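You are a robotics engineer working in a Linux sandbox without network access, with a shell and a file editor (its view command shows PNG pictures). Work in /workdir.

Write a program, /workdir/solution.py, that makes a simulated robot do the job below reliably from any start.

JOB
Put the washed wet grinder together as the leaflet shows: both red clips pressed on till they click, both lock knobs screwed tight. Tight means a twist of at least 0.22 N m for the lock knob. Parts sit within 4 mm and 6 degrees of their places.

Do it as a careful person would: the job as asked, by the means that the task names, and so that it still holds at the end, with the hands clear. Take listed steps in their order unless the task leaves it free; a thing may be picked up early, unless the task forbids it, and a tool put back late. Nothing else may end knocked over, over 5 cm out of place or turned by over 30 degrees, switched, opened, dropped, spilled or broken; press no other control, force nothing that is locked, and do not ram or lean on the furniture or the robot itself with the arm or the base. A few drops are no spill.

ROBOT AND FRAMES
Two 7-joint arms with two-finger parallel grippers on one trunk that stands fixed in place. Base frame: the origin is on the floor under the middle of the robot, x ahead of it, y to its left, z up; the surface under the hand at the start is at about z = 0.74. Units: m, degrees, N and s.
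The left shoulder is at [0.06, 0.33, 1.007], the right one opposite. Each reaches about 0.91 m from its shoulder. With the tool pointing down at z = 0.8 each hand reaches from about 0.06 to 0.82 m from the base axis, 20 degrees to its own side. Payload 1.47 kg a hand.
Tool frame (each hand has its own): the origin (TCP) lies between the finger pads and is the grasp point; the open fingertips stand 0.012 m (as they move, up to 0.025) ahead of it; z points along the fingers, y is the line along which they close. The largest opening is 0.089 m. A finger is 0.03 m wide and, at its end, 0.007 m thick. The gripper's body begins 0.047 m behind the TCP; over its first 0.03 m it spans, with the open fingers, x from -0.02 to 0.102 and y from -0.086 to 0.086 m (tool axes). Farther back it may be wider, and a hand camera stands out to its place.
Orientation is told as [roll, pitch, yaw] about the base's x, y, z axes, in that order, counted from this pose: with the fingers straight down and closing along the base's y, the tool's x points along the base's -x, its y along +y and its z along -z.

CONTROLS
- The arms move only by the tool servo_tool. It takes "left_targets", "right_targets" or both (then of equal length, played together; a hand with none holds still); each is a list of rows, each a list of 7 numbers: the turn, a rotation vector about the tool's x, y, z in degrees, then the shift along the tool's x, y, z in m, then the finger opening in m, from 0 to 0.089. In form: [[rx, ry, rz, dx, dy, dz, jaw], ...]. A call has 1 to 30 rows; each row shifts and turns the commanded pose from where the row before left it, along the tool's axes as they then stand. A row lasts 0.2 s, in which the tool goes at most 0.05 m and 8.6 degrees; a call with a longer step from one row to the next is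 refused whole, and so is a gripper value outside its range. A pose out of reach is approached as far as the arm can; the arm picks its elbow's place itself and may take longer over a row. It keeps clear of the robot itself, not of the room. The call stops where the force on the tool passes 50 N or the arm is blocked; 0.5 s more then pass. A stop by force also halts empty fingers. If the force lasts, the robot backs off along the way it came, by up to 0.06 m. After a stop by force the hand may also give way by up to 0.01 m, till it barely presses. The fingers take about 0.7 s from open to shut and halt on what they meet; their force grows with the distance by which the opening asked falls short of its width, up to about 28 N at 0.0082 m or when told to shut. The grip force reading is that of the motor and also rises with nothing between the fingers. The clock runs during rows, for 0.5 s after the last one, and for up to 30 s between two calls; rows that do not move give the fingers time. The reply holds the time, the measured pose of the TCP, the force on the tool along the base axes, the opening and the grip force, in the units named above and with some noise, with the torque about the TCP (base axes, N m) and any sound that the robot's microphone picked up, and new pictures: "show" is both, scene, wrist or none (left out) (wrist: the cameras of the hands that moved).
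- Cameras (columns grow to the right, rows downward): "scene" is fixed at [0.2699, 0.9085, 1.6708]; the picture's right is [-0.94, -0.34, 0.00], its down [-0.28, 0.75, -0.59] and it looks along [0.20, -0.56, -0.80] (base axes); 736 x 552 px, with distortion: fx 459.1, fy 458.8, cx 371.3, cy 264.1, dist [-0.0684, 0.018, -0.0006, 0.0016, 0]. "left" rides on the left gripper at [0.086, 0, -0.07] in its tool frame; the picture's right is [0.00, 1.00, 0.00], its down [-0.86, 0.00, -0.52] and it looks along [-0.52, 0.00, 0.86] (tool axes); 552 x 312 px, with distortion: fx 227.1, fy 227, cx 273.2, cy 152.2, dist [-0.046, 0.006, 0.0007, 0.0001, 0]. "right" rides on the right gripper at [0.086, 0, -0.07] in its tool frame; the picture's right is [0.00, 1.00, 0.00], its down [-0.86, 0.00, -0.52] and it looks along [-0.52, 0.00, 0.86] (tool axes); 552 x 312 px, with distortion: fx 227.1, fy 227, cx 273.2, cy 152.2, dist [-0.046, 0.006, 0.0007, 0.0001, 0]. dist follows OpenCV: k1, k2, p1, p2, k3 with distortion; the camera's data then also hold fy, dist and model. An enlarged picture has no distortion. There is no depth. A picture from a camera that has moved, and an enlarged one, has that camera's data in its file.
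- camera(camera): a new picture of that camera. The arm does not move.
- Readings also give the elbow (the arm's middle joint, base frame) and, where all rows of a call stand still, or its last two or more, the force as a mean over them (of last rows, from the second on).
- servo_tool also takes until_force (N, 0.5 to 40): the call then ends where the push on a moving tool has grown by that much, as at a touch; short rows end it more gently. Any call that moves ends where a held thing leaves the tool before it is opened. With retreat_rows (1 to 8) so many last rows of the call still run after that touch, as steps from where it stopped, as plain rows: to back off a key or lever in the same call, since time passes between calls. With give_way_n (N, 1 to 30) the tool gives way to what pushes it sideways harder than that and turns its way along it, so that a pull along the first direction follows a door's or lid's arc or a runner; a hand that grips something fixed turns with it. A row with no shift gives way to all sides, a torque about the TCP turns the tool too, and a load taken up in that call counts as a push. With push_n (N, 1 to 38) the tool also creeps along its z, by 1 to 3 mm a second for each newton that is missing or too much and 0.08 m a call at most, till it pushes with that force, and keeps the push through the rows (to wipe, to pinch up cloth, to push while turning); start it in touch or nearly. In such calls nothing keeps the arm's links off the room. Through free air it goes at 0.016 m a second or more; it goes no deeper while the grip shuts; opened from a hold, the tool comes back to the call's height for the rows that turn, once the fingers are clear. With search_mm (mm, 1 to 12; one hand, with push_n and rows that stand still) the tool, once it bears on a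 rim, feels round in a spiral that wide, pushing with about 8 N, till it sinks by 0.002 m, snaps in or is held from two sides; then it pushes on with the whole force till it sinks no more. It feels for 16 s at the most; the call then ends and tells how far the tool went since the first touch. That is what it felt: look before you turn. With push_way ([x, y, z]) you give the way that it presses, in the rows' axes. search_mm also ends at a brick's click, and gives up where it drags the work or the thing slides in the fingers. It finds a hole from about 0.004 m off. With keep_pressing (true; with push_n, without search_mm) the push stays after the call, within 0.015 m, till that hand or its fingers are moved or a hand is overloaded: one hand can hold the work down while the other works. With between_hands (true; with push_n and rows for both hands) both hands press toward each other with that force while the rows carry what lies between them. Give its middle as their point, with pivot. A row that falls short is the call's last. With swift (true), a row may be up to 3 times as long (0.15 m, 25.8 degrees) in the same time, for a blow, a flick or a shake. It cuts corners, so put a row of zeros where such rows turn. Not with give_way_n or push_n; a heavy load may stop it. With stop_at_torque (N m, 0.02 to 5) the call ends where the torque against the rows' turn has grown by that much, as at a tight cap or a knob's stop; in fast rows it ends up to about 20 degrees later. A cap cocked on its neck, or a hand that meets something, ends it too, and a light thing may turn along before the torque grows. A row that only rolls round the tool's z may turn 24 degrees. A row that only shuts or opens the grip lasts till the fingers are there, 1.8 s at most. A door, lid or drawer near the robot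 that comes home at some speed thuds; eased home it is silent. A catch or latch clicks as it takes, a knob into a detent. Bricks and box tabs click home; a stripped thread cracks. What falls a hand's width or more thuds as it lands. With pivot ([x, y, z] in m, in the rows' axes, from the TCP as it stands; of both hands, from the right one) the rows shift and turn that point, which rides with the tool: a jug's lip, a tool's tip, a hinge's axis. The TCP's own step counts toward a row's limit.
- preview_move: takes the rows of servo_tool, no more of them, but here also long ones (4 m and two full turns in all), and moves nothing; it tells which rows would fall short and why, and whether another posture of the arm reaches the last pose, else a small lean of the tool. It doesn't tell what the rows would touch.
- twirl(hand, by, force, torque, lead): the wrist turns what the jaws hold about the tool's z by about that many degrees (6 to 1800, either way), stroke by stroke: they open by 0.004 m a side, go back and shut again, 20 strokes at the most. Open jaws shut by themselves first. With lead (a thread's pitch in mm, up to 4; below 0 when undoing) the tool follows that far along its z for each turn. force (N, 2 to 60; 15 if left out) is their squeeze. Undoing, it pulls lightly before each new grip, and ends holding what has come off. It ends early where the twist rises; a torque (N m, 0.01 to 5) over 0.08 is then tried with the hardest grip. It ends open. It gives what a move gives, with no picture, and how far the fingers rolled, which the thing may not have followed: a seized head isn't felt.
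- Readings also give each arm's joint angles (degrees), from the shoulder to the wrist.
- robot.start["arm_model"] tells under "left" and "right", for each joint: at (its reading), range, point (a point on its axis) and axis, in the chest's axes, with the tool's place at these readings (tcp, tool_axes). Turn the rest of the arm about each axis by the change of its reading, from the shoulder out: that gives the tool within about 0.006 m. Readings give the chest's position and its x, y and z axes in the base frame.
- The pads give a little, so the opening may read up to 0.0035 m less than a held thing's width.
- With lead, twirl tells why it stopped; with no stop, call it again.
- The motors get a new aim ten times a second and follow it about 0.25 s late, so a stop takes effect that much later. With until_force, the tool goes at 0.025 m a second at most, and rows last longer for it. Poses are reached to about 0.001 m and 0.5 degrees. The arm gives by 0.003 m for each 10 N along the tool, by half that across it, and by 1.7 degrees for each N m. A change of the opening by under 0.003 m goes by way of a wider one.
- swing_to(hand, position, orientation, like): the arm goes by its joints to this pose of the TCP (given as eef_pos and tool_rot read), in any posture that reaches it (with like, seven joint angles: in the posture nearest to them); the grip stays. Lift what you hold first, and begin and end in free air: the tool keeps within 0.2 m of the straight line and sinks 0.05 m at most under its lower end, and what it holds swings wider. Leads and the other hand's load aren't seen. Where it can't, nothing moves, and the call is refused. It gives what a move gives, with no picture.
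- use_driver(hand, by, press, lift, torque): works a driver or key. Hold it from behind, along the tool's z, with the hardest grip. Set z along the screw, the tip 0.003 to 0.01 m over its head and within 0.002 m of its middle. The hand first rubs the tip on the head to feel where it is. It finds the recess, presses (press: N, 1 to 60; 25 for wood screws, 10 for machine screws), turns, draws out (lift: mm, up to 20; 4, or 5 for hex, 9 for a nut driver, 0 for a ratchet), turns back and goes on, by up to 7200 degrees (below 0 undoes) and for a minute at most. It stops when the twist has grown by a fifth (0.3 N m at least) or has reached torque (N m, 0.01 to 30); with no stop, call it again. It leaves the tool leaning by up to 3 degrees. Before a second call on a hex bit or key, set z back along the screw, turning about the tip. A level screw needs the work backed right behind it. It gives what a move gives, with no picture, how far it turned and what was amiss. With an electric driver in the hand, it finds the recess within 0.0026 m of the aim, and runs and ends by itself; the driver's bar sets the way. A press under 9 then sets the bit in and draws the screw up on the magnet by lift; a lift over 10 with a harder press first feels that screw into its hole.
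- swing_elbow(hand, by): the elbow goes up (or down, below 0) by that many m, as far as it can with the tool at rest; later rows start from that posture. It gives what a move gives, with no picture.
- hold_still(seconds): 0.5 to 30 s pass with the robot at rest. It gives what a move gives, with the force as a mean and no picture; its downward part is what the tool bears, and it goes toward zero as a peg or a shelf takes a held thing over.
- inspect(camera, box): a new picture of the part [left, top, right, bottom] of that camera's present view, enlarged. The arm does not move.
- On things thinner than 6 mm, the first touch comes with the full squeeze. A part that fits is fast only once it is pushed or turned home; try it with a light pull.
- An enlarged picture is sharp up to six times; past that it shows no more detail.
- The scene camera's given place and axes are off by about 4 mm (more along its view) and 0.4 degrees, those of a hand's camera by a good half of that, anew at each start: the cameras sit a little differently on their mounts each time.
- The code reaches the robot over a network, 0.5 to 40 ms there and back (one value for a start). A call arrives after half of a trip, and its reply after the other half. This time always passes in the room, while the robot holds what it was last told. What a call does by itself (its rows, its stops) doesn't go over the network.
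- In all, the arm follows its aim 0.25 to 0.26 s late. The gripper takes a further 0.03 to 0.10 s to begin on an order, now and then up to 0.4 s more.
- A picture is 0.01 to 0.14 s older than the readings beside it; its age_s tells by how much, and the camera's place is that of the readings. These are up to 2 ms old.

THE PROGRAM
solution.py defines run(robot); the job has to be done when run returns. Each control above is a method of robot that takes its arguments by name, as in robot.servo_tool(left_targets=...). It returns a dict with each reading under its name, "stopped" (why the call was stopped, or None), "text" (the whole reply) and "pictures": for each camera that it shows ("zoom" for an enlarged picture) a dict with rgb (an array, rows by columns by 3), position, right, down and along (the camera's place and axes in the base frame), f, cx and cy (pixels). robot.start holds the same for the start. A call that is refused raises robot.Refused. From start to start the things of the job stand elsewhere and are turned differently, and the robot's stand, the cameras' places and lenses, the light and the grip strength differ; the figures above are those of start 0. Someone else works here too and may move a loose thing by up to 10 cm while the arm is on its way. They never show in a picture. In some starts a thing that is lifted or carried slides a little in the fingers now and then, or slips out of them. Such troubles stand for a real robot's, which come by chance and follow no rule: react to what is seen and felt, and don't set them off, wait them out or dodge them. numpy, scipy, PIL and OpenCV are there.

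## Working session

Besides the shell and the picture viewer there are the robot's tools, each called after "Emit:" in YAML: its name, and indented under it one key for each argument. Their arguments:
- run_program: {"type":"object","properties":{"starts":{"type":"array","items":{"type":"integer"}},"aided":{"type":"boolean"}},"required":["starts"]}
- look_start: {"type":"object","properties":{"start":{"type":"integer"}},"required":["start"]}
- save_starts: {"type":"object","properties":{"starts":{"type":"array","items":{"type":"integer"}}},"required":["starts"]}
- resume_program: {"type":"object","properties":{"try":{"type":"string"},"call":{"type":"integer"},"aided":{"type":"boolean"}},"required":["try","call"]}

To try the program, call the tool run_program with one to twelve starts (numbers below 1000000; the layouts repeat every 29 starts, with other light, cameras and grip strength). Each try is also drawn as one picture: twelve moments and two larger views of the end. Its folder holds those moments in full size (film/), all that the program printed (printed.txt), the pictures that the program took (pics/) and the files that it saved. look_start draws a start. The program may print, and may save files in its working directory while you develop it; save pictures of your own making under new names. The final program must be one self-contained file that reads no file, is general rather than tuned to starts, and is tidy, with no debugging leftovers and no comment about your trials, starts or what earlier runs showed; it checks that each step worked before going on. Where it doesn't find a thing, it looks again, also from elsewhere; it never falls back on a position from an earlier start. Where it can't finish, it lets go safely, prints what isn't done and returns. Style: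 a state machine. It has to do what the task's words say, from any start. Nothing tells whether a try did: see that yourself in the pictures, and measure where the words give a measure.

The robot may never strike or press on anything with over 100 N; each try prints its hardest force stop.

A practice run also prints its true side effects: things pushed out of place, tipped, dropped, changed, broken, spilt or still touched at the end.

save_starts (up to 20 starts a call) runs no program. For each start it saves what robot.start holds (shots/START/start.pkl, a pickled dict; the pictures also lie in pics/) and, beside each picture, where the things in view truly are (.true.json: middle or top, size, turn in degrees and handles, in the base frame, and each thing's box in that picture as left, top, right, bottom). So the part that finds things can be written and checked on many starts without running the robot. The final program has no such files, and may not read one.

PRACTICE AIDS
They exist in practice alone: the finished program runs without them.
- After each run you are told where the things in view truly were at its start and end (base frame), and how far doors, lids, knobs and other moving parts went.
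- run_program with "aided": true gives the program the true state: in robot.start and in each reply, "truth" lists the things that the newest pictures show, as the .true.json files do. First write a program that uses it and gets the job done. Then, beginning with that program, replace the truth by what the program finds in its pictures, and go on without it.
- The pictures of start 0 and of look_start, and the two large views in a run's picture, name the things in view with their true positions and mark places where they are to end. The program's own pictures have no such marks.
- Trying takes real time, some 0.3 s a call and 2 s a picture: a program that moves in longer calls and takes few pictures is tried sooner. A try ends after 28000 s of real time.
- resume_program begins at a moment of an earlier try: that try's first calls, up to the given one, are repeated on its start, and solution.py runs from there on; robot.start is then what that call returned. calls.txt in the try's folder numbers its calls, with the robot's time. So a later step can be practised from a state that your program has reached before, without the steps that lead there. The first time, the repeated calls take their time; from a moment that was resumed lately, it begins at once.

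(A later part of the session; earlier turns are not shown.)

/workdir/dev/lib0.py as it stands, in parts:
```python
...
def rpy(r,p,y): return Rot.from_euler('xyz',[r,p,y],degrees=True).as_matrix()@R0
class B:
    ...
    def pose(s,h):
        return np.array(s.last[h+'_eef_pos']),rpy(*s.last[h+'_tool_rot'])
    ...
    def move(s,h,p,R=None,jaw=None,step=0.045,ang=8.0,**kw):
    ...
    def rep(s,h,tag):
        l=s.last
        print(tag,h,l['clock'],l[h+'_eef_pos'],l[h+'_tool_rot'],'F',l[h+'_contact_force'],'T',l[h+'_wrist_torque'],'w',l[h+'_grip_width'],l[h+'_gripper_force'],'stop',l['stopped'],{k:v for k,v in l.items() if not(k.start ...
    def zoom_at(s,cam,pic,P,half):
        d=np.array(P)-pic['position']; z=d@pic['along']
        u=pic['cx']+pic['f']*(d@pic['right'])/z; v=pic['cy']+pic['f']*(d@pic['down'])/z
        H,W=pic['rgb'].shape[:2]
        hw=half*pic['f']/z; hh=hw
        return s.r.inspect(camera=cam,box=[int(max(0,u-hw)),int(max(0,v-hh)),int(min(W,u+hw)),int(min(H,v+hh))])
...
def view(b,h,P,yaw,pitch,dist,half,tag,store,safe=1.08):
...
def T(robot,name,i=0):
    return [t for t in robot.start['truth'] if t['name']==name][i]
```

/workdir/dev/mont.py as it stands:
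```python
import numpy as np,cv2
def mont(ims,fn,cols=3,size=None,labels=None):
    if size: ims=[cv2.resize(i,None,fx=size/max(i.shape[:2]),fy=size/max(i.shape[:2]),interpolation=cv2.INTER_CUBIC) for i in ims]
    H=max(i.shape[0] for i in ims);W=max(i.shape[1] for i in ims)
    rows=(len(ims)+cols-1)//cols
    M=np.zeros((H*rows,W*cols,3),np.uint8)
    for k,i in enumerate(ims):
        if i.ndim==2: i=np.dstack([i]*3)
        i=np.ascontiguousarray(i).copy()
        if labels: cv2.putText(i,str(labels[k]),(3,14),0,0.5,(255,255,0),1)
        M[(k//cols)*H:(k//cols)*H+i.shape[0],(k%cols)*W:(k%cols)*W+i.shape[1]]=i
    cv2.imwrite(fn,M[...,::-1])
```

View /workdir/pics/a.png

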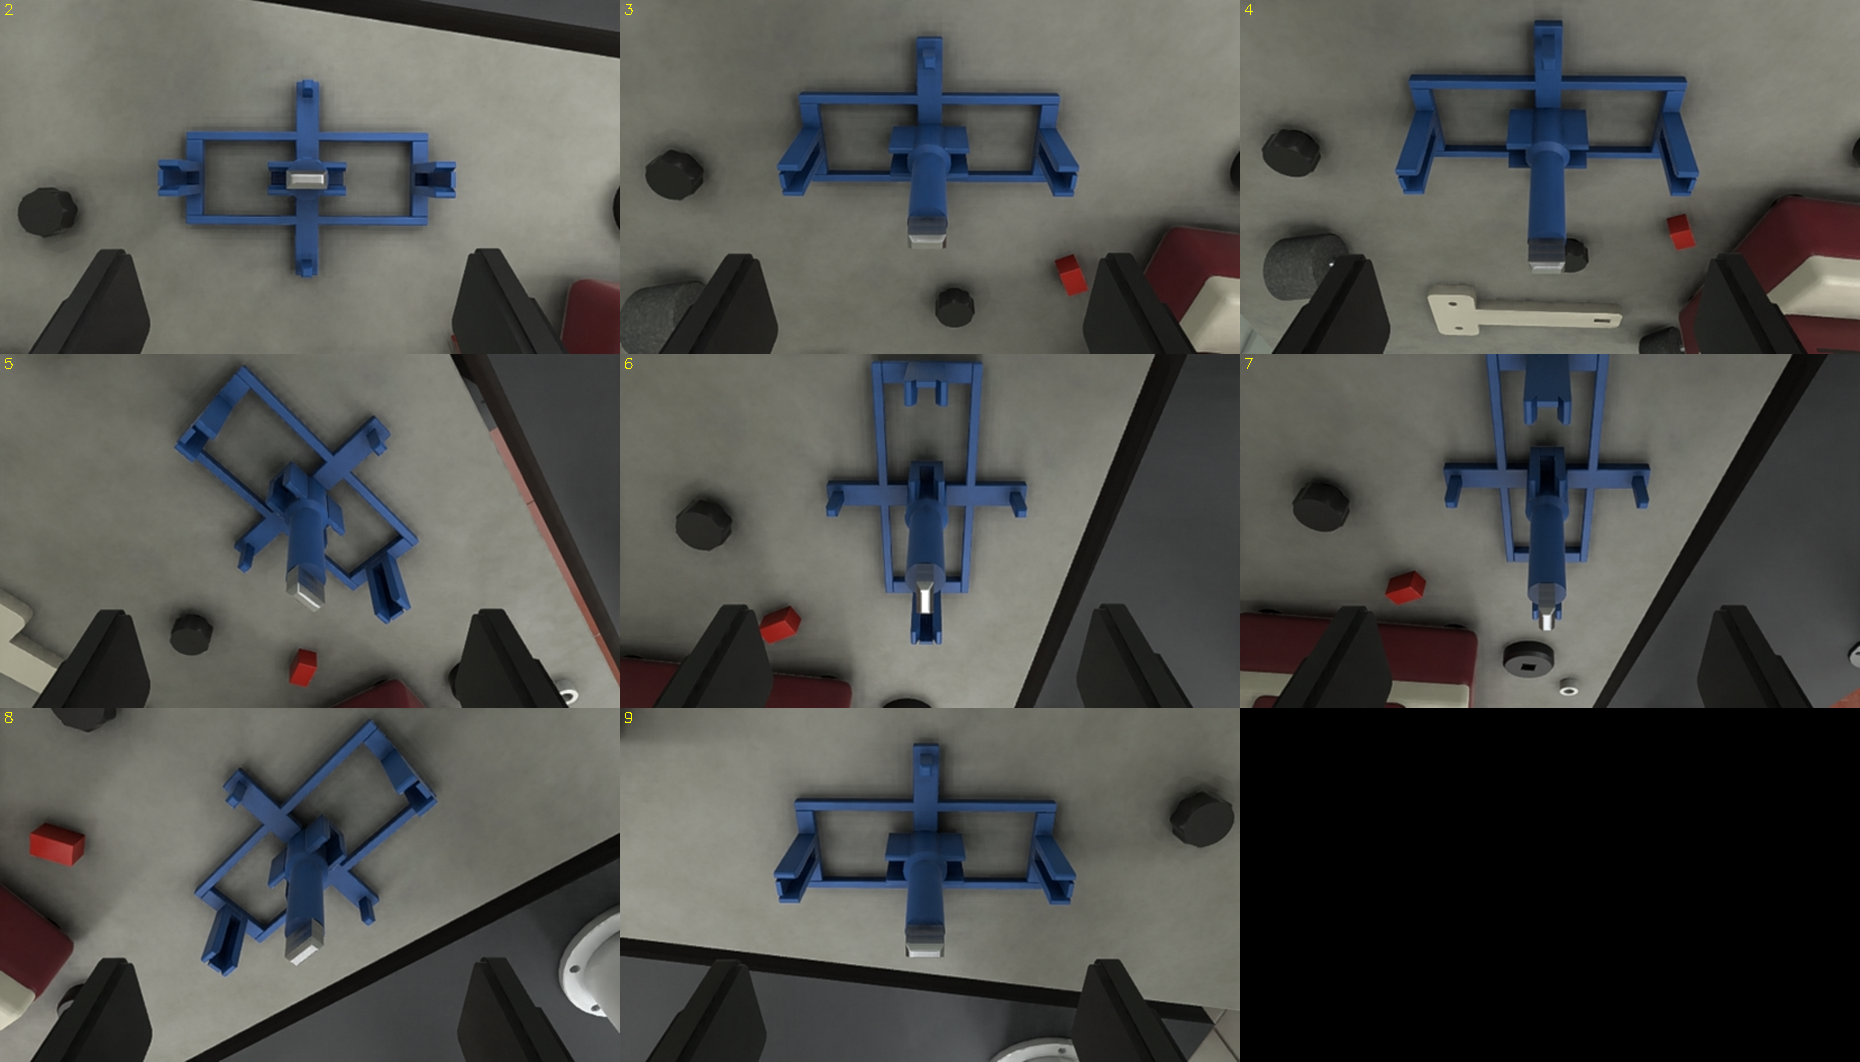

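View /workdir/pics/b.png

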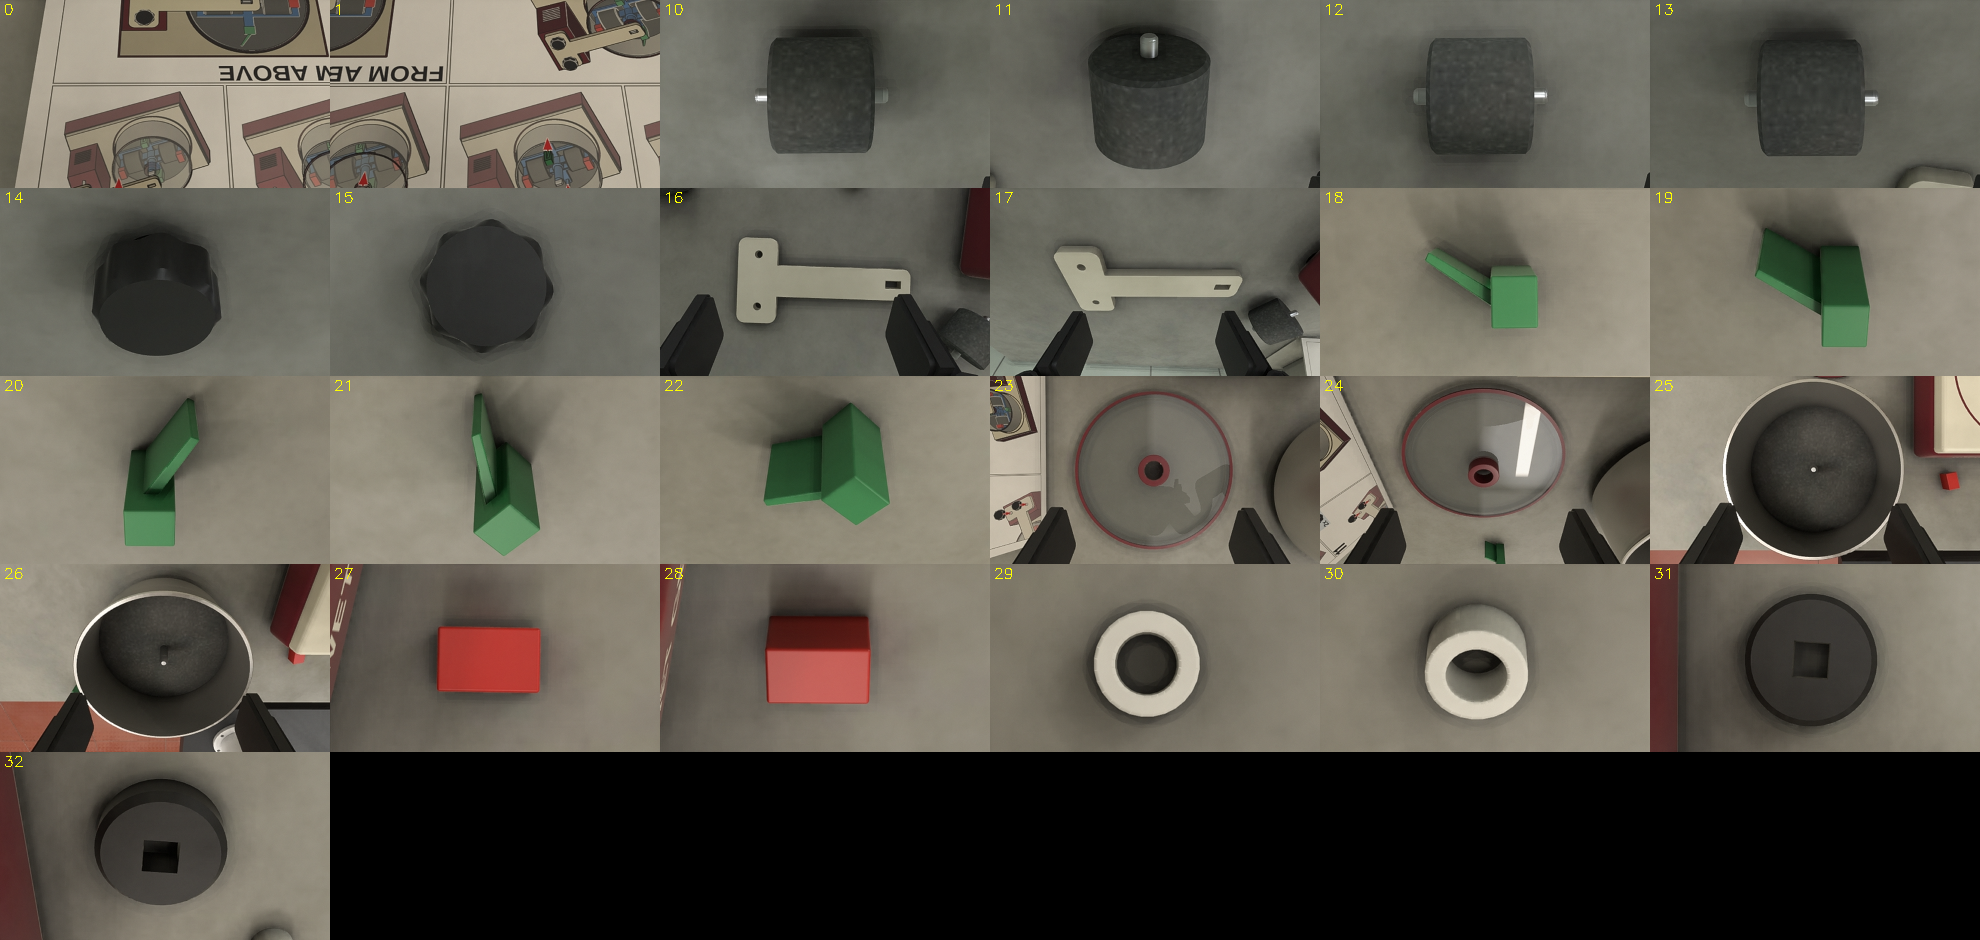

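```bash
cd /workdir; cat dev/lib0.py - > solution.py <<'EOF'
def snap(b,h,P,half,tag,S):
    b.last=b.r.hold_still(seconds=0.5)
    pic=b.r.camera(camera=h)['pictures'][h]
    z=b.zoom_at(h,pic,P,half)['pictures']['zoom']
    S.append((tag,z,pic,{k:v for k,v in b.last.items() if k!='pictures'}))
    return pic
def more(b,h,pic,P,half,tag,S):
    z=b.zoom_at(h,pic,P,half)['pictures']['zoom']
    S.append((tag,z,pic,{k:v for k,v in b.last.items() if k!='pictures'}))
def run(robot):
    b=B(robot); S=[]
    b.move('left',[0.42,0.1,1.10],rpy(0,0,0))
    b.move('right',[0.42,-0.35,1.12],rpy(0,0,90))
    b.move('right',[0.42,-0.25,1.2],rpy(0,-59,90))
    for yaw in (0,90,180):
        b.move('left',[0.42,0.1,1.10],rpy(0,0,yaw))
        for j in ((0.089,0.06,0.02,0.0) if yaw!=180 else (0.04,)):
            b.last=robot.servo_tool(left_targets=[[0,0,0,0,0,0,j]]*5); b.jaw['left']=j
            snap(b,'right',[0.42,0.1,1.19],0.13,f'grip {yaw} {j}',S)
    b.jaw['left']=0.089
    b.move('right',[0.35,-0.3,1.1],rpy(0,0,9))
    for yaw,pitch in [(180,31),(180,0),(90,0),(0,0),(0,31),(270,0)][:5]:
        view(b,'left',[0.45,0.235,0.81],yaw,pitch,0.30,0.17,'base',S,safe=0)
        more(b,'left',S[-1][2],[0.45,0.235,0.81],0.025,'drive',S)
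    for yaw,pitch in [(0,31),(0,-10),(90,-10),(180,0)]:
        view(b,'left',[0.45,0.065,0.97],yaw,pitch,0.2,0.07,'tower',S,safe=0)
        more(b,'left',S[-1][2],[0.485,0.065,0.975],0.02,'stud',S)
    b.move('left',[0.45,0.35,1.12],rpy(0,0,90))
    t=T(robot,'roller cradle');c=np.array(t['centre']);a=np.radians(t['yaw']);u=np.array([np.cos(a),np.sin(a),0]);v=np.array([-u[1],u[0],0])
    for yaw,pitch in [(9,31),(9,-15),(54,0),(99,-5),(189,10)]:
        view(b,'right',c,yaw,pitch,0.21,0.03,'cradle',S,safe=0)
        pic=S[-1][2]
        for P in (c+0.08*u-[0,0,0.02],c-0.08*u-[0,0,0.02],c+0.06*v-[0,0,0.045],c+[0,0,0.05],c-[0,0,0.03]):
            try: more(b,'right',pic,P,0.022,'cr',S)
            except Exception as e: print(e)
    pickle.dump(S,open('z.pkl','wb'))
EOF
```

```text
(no output)
```

Emit:
run_program:
  starts: [0]
  aided: true

```text
start 0: the program ran to its end; ended at 89 s after 134 calls; force stops 0; side effects: none; picture: runs/006_start0/film.png
truly, at the start (base frame, m): black coupler middle [0.283, 0.078, 0.748], turned -94.0 degrees; grinder drum middle [0.319, 0.51, 0.795], turned -96.0 degrees; white bush middle [0.227, 0.139, 0.746], turned -31.0 degrees; roller cradle middle [0.301, -0.171, 0.799], turned -81.0 degrees; roller stone middle [0.634, 0.033, 0.768], turned 146.0 degrees; green wiper middle [0.216, 0.666, 0.762], turned -53.0 degrees; roller stone middle [0.483, -0.36, 0.768], turned -71.0 degrees; green wiper middle [0.553, 0.69, 0.762], turned -95.0 degrees; drum lid middle [0.574, 0.484, 0.752], turned -179.0 degrees; lock arm middle [0.594, -0.15, 0.746], turned -84.0 degrees; red clip middle [0.3, 0.287, 0.749], turned -77.0 degrees; red clip middle [0.403, -0.037, 0.749], turned -56.0 degrees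; lock knob middle [0.351, -0.343, 0.751], turned 172.0 degrees; lock knob middle [0.451, -0.127, 0.751], turned -144.0 degrees; grinder base middle [0.45, 0.184, 0.864], turned -90.0 degrees
truly, at the end (base frame, m): black coupler middle [0.283, 0.078, 0.748], turned -94.0 degrees; grinder drum middle [0.319, 0.51, 0.795], turned -96.0 degrees; white bush middle [0.227, 0.139, 0.746], turned -31.0 degrees; roller cradle middle [0.301, -0.171, 0.799], turned -81.0 degrees; roller stone middle [0.634, 0.033, 0.768], turned 146.0 degrees; green wiper middle [0.216, 0.666, 0.762], turned -53.0 degrees; roller stone middle [0.483, -0.36, 0.768], turned -71.0 degrees; green wiper middle [0.553, 0.69, 0.762], turned -95.0 degrees; drum lid middle [0.574, 0.484, 0.752], turned -179.0 degrees; lock arm middle [0.594, -0.15, 0.746], turned -84.0 degrees; red clip middle [0.3, 0.287, 0.749], turned -77.0 degrees; red clip middle [0.403, -0.037, 0.749], turned -56.0 degrees; lock knob middle [0.351, -0.343, 0.751], turned 172.0 degrees; lock knob middle [0.451, -0.127, 0.751], turned -144.0 degrees; grinder base middle [0.45, 0.184, 0.864], turned -90.0 degrees
```

```bash
cd /workdir; cat > /tmp/t.py <<'EOF'
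import sys; sys.path.insert(0,'dev')
import pickle,numpy as np,cv2
from mont import mont
S=pickle.load(open('runs/006_start0/z.pkl','rb'))
for i,s in enumerate(S): print(i,s[0],end='; ')
mont([s[1]['rgb'][::-1,::-1] for s in S[0:9]],'pics/a.png',3,size=620,labels=range(0,10))
mont([s[1]['rgb'] for s in S[9:27]],'pics/b.png',4,size=480,labels=list(range(9,50)))
mont([s[1]['rgb'][:,90:462] for s in S[27:]],'pics/c.png',6,size=320,labels=list(range(27,70)))
EOF
python3 /tmp/t.py
```

```text
0 grip 0 0.089; 1 grip 0 0.06; 2 grip 0 0.02; 3 grip 0 0.0; 4 grip 90 0.089; 5 grip 90 0.06; 6 grip 90 0.02; 7 grip 90 0.0; 8 grip 180 0.04; 9 base; 10 drive; 11 base; 12 drive; 13 base; 14 drive; 15 base; 16 drive; 17 base; 18 drive; 19 tower; 20 stud; 21 tower; 22 stud; 23 tower; 24 stud; 25 tower; 26 stud; 27 cradle; 28 cr; 29 cr; 30 cr; 31 cr; 32 cr; 33 cradle; 34 cr; 35 cr; 36 cr; 37 cr; 38 cr; 39 cradle; 40 cr; 41 cr; 42 cr; 43 cr; 44 cr; 45 cradle; 46 cr; 47 cr; 48 cr; 49 cr; 50 cr; 51 cradle; 52 cr; 53 cr; 54 cr; 55 cr; 56 cr; 
```

View /workdir/pics/a.png

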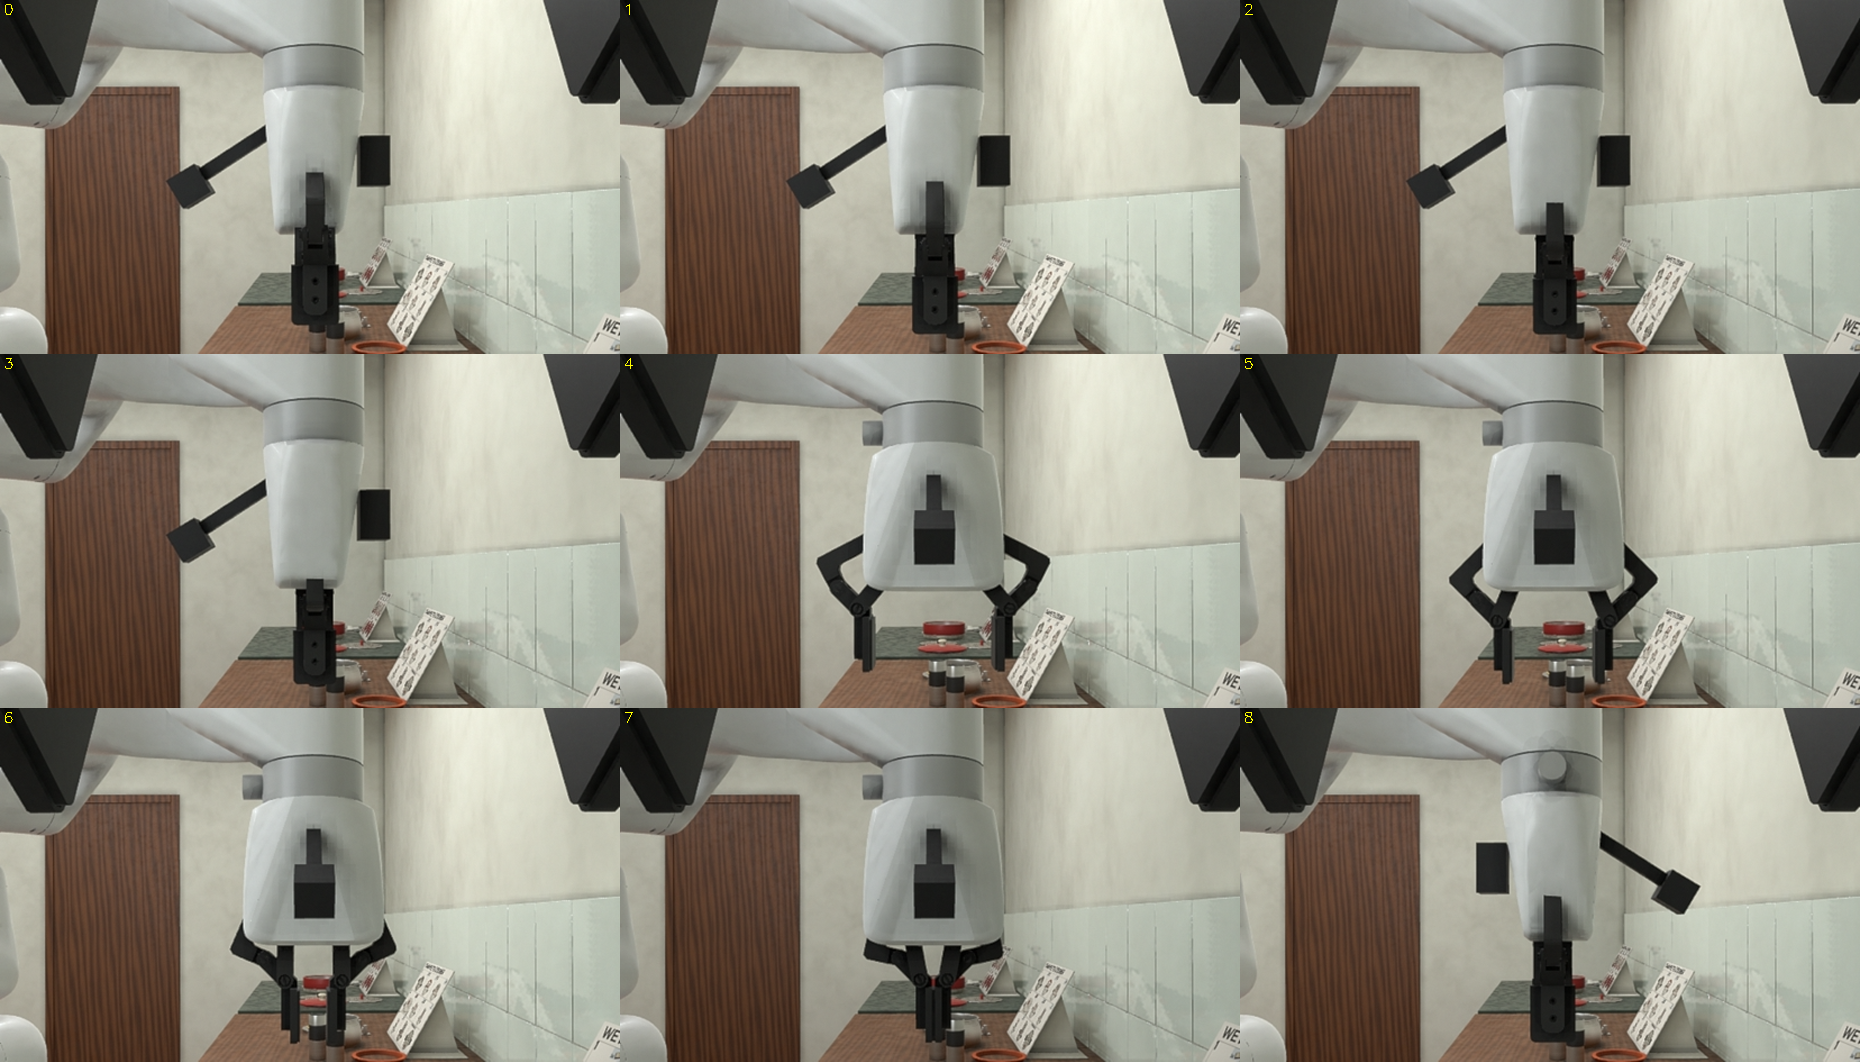

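View /workdir/pics/b.png

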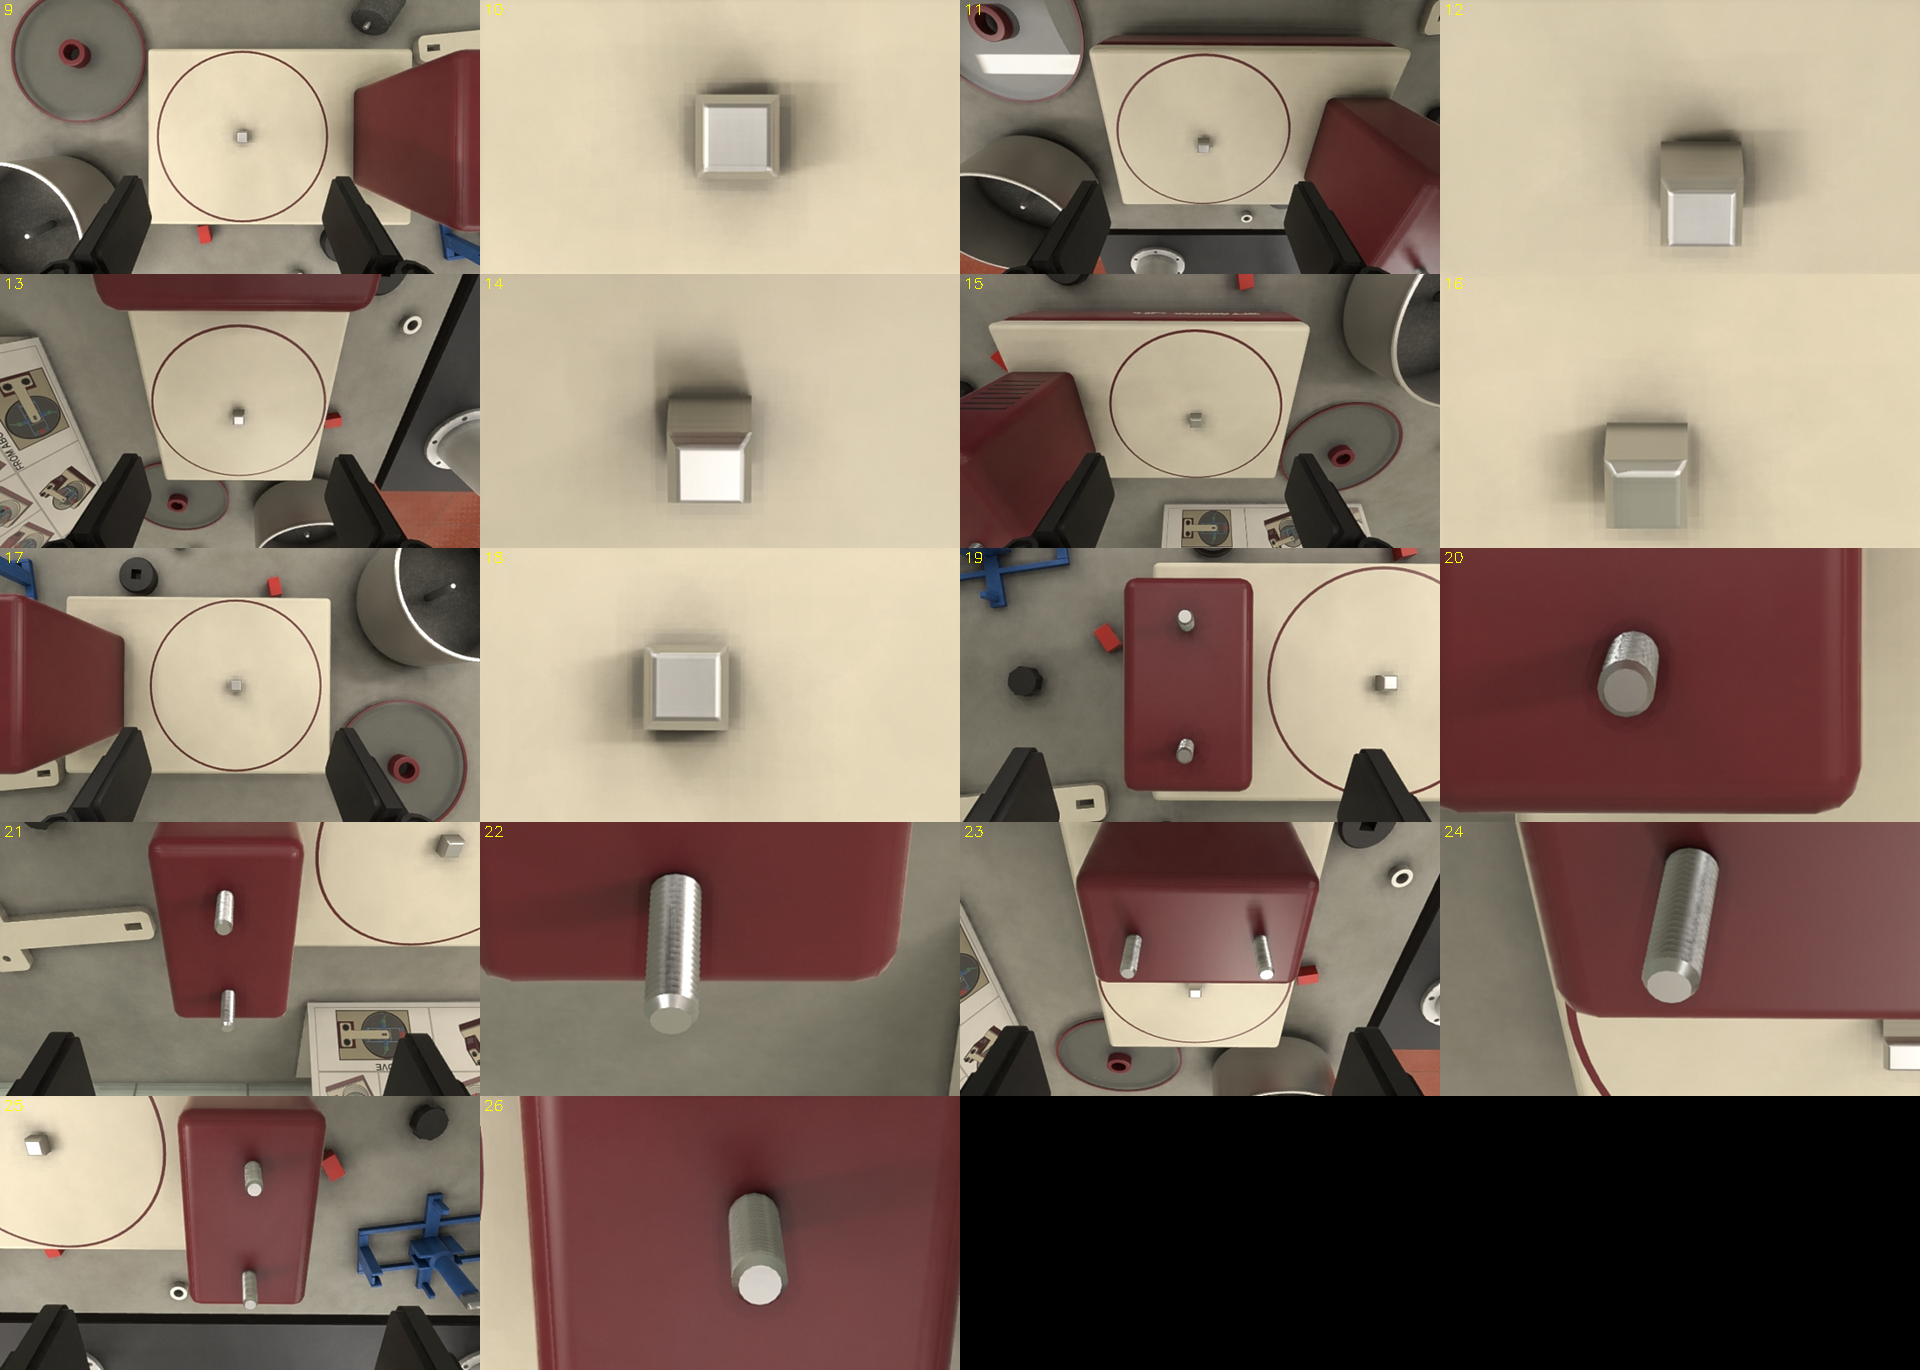

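View /workdir/pics/c.png

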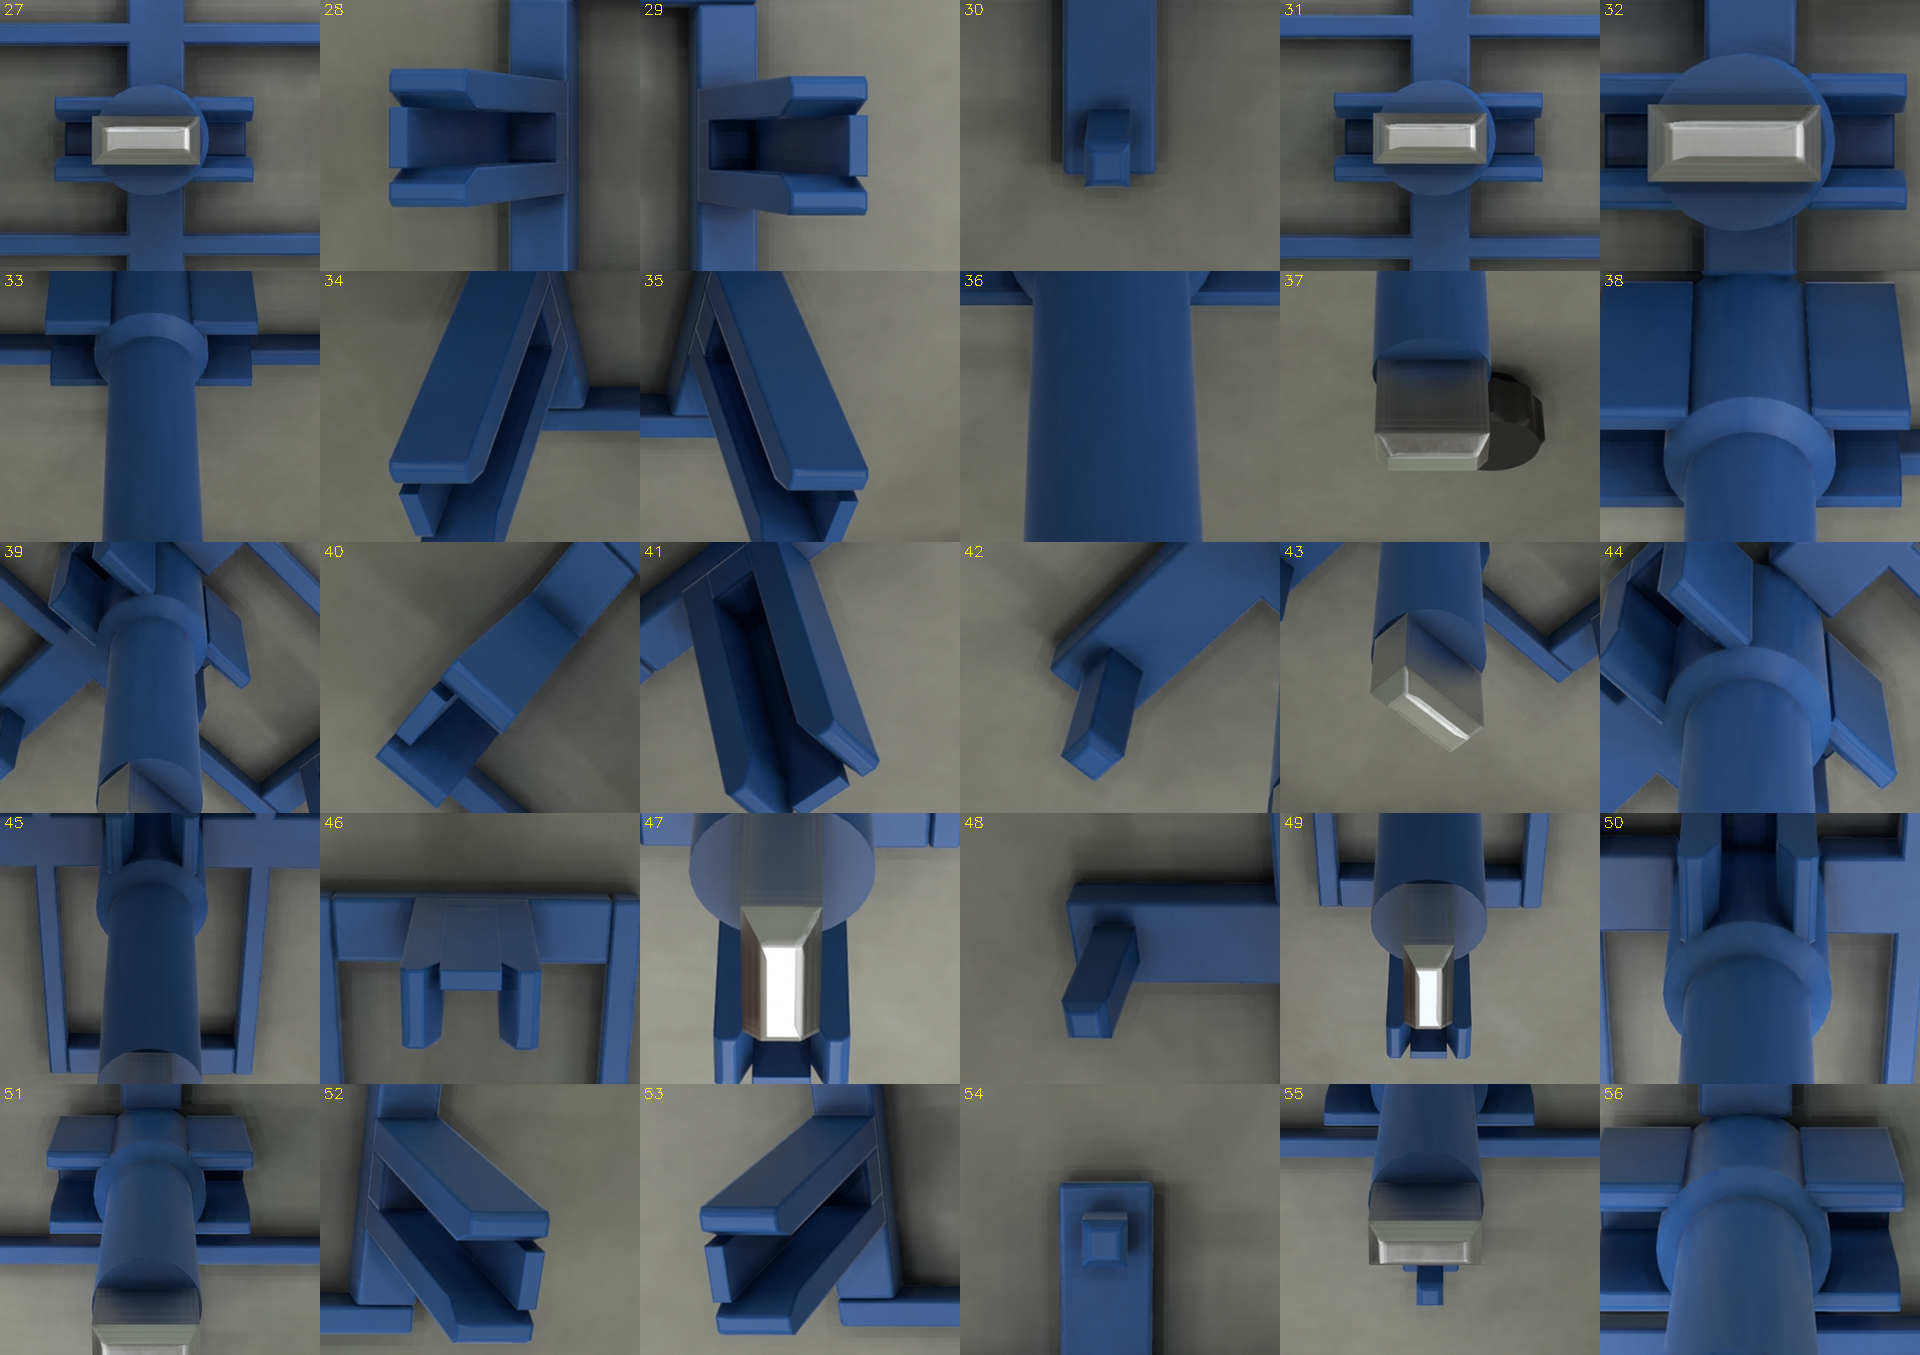

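```bash
cd /workdir; cat > dev/ba0.py <<'EOF'
import pickle,numpy as np,cv2
from scipy.optimize import least_squares
from scipy.spatial.transform import Rotation as Rot
S=pickle.load(open('runs/005_start0/z.pkl','rb'))+pickle.load(open('runs/006_start0/z.pkl','rb'))
def hand(s):
    p=s[1]['position']
    return min(('left','right'),key=lambda h:np.linalg.norm(p-s[3][h+'_eef_pos']))
def rays(pic,uv):
    K=np.array([[pic['f'],0,pic['cx']],[0,pic.get('fy',pic['f']),pic['cy']],[0,0,1]])
    n=cv2.undistortPoints(uv.reshape(-1,1,2).astype(float),K,np.array(pic.get('dist',[0]*5),float)).reshape(-1,2)
    return np.c_[n,np.ones(len(n))]
sift=cv2.SIFT_create(contrastThreshold=0.008)
for H in ('left','right'):
    V=[]
    seen=set()
    for s in S:
        if hand(s)!=H: continue
        for pic in (s[1],s[2]):
            if id(pic) in seen: continue
            seen.add(id(pic))
            k,d=sift.detectAndCompute(cv2.cvtColor(pic['rgb'],cv2.COLOR_RGB2GRAY),None)
            if d is None or len(k)<10: continue
            uv=np.array([x.pt for x in k])-0.25
            V.append((pic,rays(pic,uv),d,np.c_[pic['right'],pic['down'],pic['along']],pic['position']))
    M=[];bf=cv2.BFMatcher()
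    for i in range(len(V)):
        for j in range(i):
            if np.linalg.norm(V[i][4]-V[j][4])<0.02: continue
            m=[a for a,b in bf.knnMatch(V[i][2],V[j][2],2) if a.distance<0.7*b.distance]
            for a in m: M.append((V[i][1][a.queryIdx],V[j][1][a.trainIdx],V[i][3],V[j][3],V[i][4],V[j][4],V[i][0]['f'],V[j][0]['f']))
    r1,r2,R1,R2,p1,p2,f1,f2=[np.array(x) for x in zip(*M)]
    def res(x,full=False):
        dR=Rot.from_rotvec(x[:3]).as_matrix()
        a=np.einsum('nij,nj->ni',R1,r1@dR.T);b=np.einsum('nij,nj->ni',R2,r2@dR.T)
        o1=p1+R1@x[3:6];o2=p2+R2@x[3:6]
        n=np.cross(a,b);nn=np.linalg.norm(n,axis=1);d=o2-o1
        t1=(np.cross(d,b)*n).sum(1)/nn**2;t2=(np.cross(d,a)*n).sum(1)/nn**2
        e=(d*n).sum(1)/nn
        if full: return e,t1,t2,o1+a*t1[:,None]
        return e/np.hypot(t1/f1,t2/f2)
    e,t1,t2,P=res(np.zeros(6),True)
    ok=(abs(e)<0.008)&(t1>0.1)&(t2>0.1)&(t1<0.8)&(P[:,2]>0.72)&(P[:,2]<1.0)
    r1,r2,R1,R2,p1,p2,f1,f2=[x[ok] for x in (r1,r2,R1,R2,p1,p2,f1,f2)]
    x=np.zeros(6)
    for sc in (2,0.5,0.25):
        o=least_squares(res,x,loss='cauchy',f_scale=sc,x_scale=1e-3);x=o.x
    e,t1,t2,P=res(x,True);r=res(x)
    print(H,len(V),ok.sum(),'rot deg',np.degrees(x[:3]).round(3),'t mm',(x[3:]*1e3).round(2),'med px',np.median(abs(r)),np.median(abs(res(x*0))))
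    g=(abs(r)<0.5)
    print(np.sqrt(np.diag(np.linalg.inv(o.jac.T@o.jac)))*0.3*1e3)
    hh,ee=np.histogram(P[g,2],np.arange(0.73,0.83,0.001));print([(round(a,3),int(b)) for a,b in zip(ee.tolist(),hh) if b>8])
    np.save(f'dev/cal0_{H}.npy',x)
EOF
python3 dev/ba0.py
```

```text
left 61 2884 rot deg [-0.297  0.252 -0.221] t mm [ 0.4  -0.33 -1.21] med px 0.301777837498029 0.8782933406259622
[0.22624505 0.11475319 0.13425736 0.0381841  0.0774805  0.08928022]
[(0.741, 12), (0.742, 12), (0.746, 9), (0.747, 10), (0.748, 9), (0.749, 19), (0.75, 64), (0.751, 47), (0.752, 20), (0.753, 15), (0.755, 9), (0.756, 10), (0.757, 19), (0.758, 17), (0.759, 9), (0.764, 9), (0.765, 45), (0.766, 169), (0.767, 99), (0.768, 17), (0.769, 18), (0.77, 15), (0.771, 20), (0.772, 27), (0.773, 16), (0.774, 16), (0.775, 15), (0.776, 14), (0.777, 24), (0.778, 13), (0.779, 13), (0.78, 12), (0.781, 10), (0.782, 9), (0.783, 20), (0.784, 20), (0.785, 13), (0.786, 14), (0.787, 15), (0.788, 17), (0.789, 14), (0.79, 14), (0.791, 29), (0.792, 16), (0.793, 17), (0.794, 13), (0.795, 18), (0.796, 17), (0.797, 20), (0.798, 21), (0.799, 18), (0.8, 16), (0.801, 19), (0.802, 9), (0.803, 9), (0.805, 9), (0.806, 9), (0.807, 40), (0.808, 42), (0.81, 27), (0.813, 26), (0.814, 12), (0.815, 13), (0.816, 10), (0.817, 15), (0.818, 16), (0.819, 14), (0.82, 23), (0.821, 26), (0.822, 25), (0.823, 18), (0.824, 11)]
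right 85 4193 rot deg [0.14  0.15  0.193] t mm [ 2.03  0.29 -2.55] med px 0.5256367678228187 1.157109606671295
[0.26245441 0.18447683 0.18433386 0.03715363 0.05656517 0.09087371]
[(0.734, 9), (0.736, 9), (0.737, 17), (0.738, 19), (0.739, 16), (0.74, 25), (0.741, 37), (0.742, 40), (0.743, 29), (0.744, 49), (0.745, 63), (0.746, 83), (0.747, 90), (0.748, 111), (0.749, 76), (0.75, 58), (0.751, 61), (0.752, 42), (0.753, 49), (0.754, 30), (0.755, 23), (0.756, 14), (0.757, 12), (0.759, 13), (0.76, 12), (0.761, 16), (0.762, 13), (0.763, 16), (0.764, 10), (0.767, 10), (0.768, 11), (0.769, 9), (0.77, 10), (0.772, 13), (0.773, 16), (0.774, 14), (0.775, 19), (0.776, 10), (0.777, 14), (0.778, 12), (0.779, 10), (0.78, 22), (0.781, 19), (0.782, 19), (0.783, 9), (0.784, 13), (0.785, 20), (0.786, 24), (0.787, 13), (0.788, 10), (0.789, 17), (0.79, 26), (0.791, 28), (0.792, 20), (0.793, 35), (0.794, 56), (0.795, 64), (0.796, 80), (0.797, 17), (0.799, 14), (0.8, 17), (0.801, 13), (0.802, 16), (0.803, 13), (0.804, 9), (0.807, 9), (0.822, 13), (0.824, 9), (0.825, 11)]
```

```bash
cd /workdir; cat dev/lib0.py - > solution.py <<'EOF'
def snap(b,h,P,half,tag,S):
    b.last=b.r.hold_still(seconds=0.5)
    pic=b.r.camera(camera=h)['pictures'][h]
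    z=b.zoom_at(h,pic,P,half)['pictures']['zoom']
    S.append((tag,z,pic,{k:v for k,v in b.last.items() if k!='pictures'}))
    return pic
def grip(b,h,j):
    b.jaw[h]=j
    b.last=b.r.servo_tool(**{h+'_targets':[[0,0,0,0,0,0,j]]}); b.rep(h,'grip')
def show(b,h,S,name,c,z,yaw,open_,ahead,half,roll=80):
    o='left' if h=='right' else 'right'; sg=1 if h=='left' else -1
    b.move(h,[c[0],c[1],1.08],rpy(0,0,yaw),jaw=open_)
    b.move(h,[c[0],c[1],z+0.03]); b.rep(h,name+' above')
    b.last=b.r.hold_still(seconds=1); b.rep(h,name+' above')
    b.move(h,[c[0],c[1],z],step=0.01); b.rep(h,name+' down')
    grip(b,h,0)
    b.move(h,[c[0],c[1],z+0.03],step=0.01)
    b.last=b.r.hold_still(seconds=1); b.rep(h,name+' lifted')
    b.move(h,[c[0],c[1],1.1])
    p,R=b.pose(h)
    snap(b,h,p+R[:,2]*0.015,max(half,0.03),name+' inhand',S)
    b.move(h,[0.40,0.12*sg if roll else 0.25*sg,1.15 if roll else 1.3],rpy(0,0,90 if h=='right' else 270))
    if roll: b.move(h,[0.40,0.02*sg,1.2],rpy(0,-roll,90 if h=='right' else 270))
    p,R=b.pose(h);P=p+R[:,2]*ahead
    for dy,pt in (((0,-55),(25,-40)) if roll else ((0,-85),(0,-60))):
        view(b,o,P,(90 if o=='right' else 270)+dy,pt,0.19 if half<0.06 else 0.3,half,name+' under',S,safe=0)
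    b.move(o,[0.40,-0.3*sg,1.2],rpy(0,-40,90 if o=='right' else 270))
    b.move(h,[0.40,0.12*sg,1.15],rpy(0,0,90 if h=='right' else 270))
    b.move(h,[c[0],c[1],1.1],rpy(0,0,180))
    b.move(h,[c[0],c[1],1.1],rpy(0,0,yaw))
    b.move(h,[c[0],c[1],z+0.03]);b.move(h,[c[0],c[1],z+0.0005],step=0.01)
    grip(b,h,open_)
    b.move(h,[c[0],c[1],1.1])
    pickle.dump(S,open('z.pkl','wb'))
def run(robot):
    b=B(robot); S=[]
    b.move('left',[0.42,0.3,1.10],rpy(0,0,120))
    b.move('right',[0.40,-0.3,1.2],rpy(0,-40,90))
    show(b,'left',S,'coupler',T(robot,'black coupler')['centre'],0.766,180,0.08,0.02,0.04)
    show(b,'left',S,'bush',T(robot,'white bush')['centre'],0.768,180,0.04,0.025,0.02)
    show(b,'left',S,'clip',T(robot,'red clip')['centre'],0.772,103,0.045,0.03,0.02)
    t=T(robot,'green wiper',1);a=np.radians(t['yaw']);u=np.array([np.cos(a),np.sin(a),0]);v=np.array([-u[1],u[0],0])
    show(b,'left',S,'wiper',np.array(t['centre'])-0.005*u-0.012*v,0.787,175,0.05,0.045,0.03)
    b.move('left',[0.40,0.3,1.2],rpy(0,0,180));b.move('left',[0.40,0.3,1.2],rpy(0,-40,270))
    b.move('right',[0.40,-0.3,1.15],rpy(0,0,90))
    show(b,'right',S,'knob',T(robot,'lock knob',0)['centre'],0.772,90,0.055,0.03,0.025)
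    show(b,'right',S,'cradle',T(robot,'roller cradle')['centre'],0.835,99,0.055,0.09,0.03,roll=50)
    t=T(robot,'lock arm');a=np.radians(t['yaw']);u=np.array([np.cos(a),np.sin(a),0])
    show(b,'right',S,'arm',np.array(t['centre'])+0.03*u,0.768,96,0.06,0.025,0.12,roll=50)
EOF
```

```text
(no output)
```

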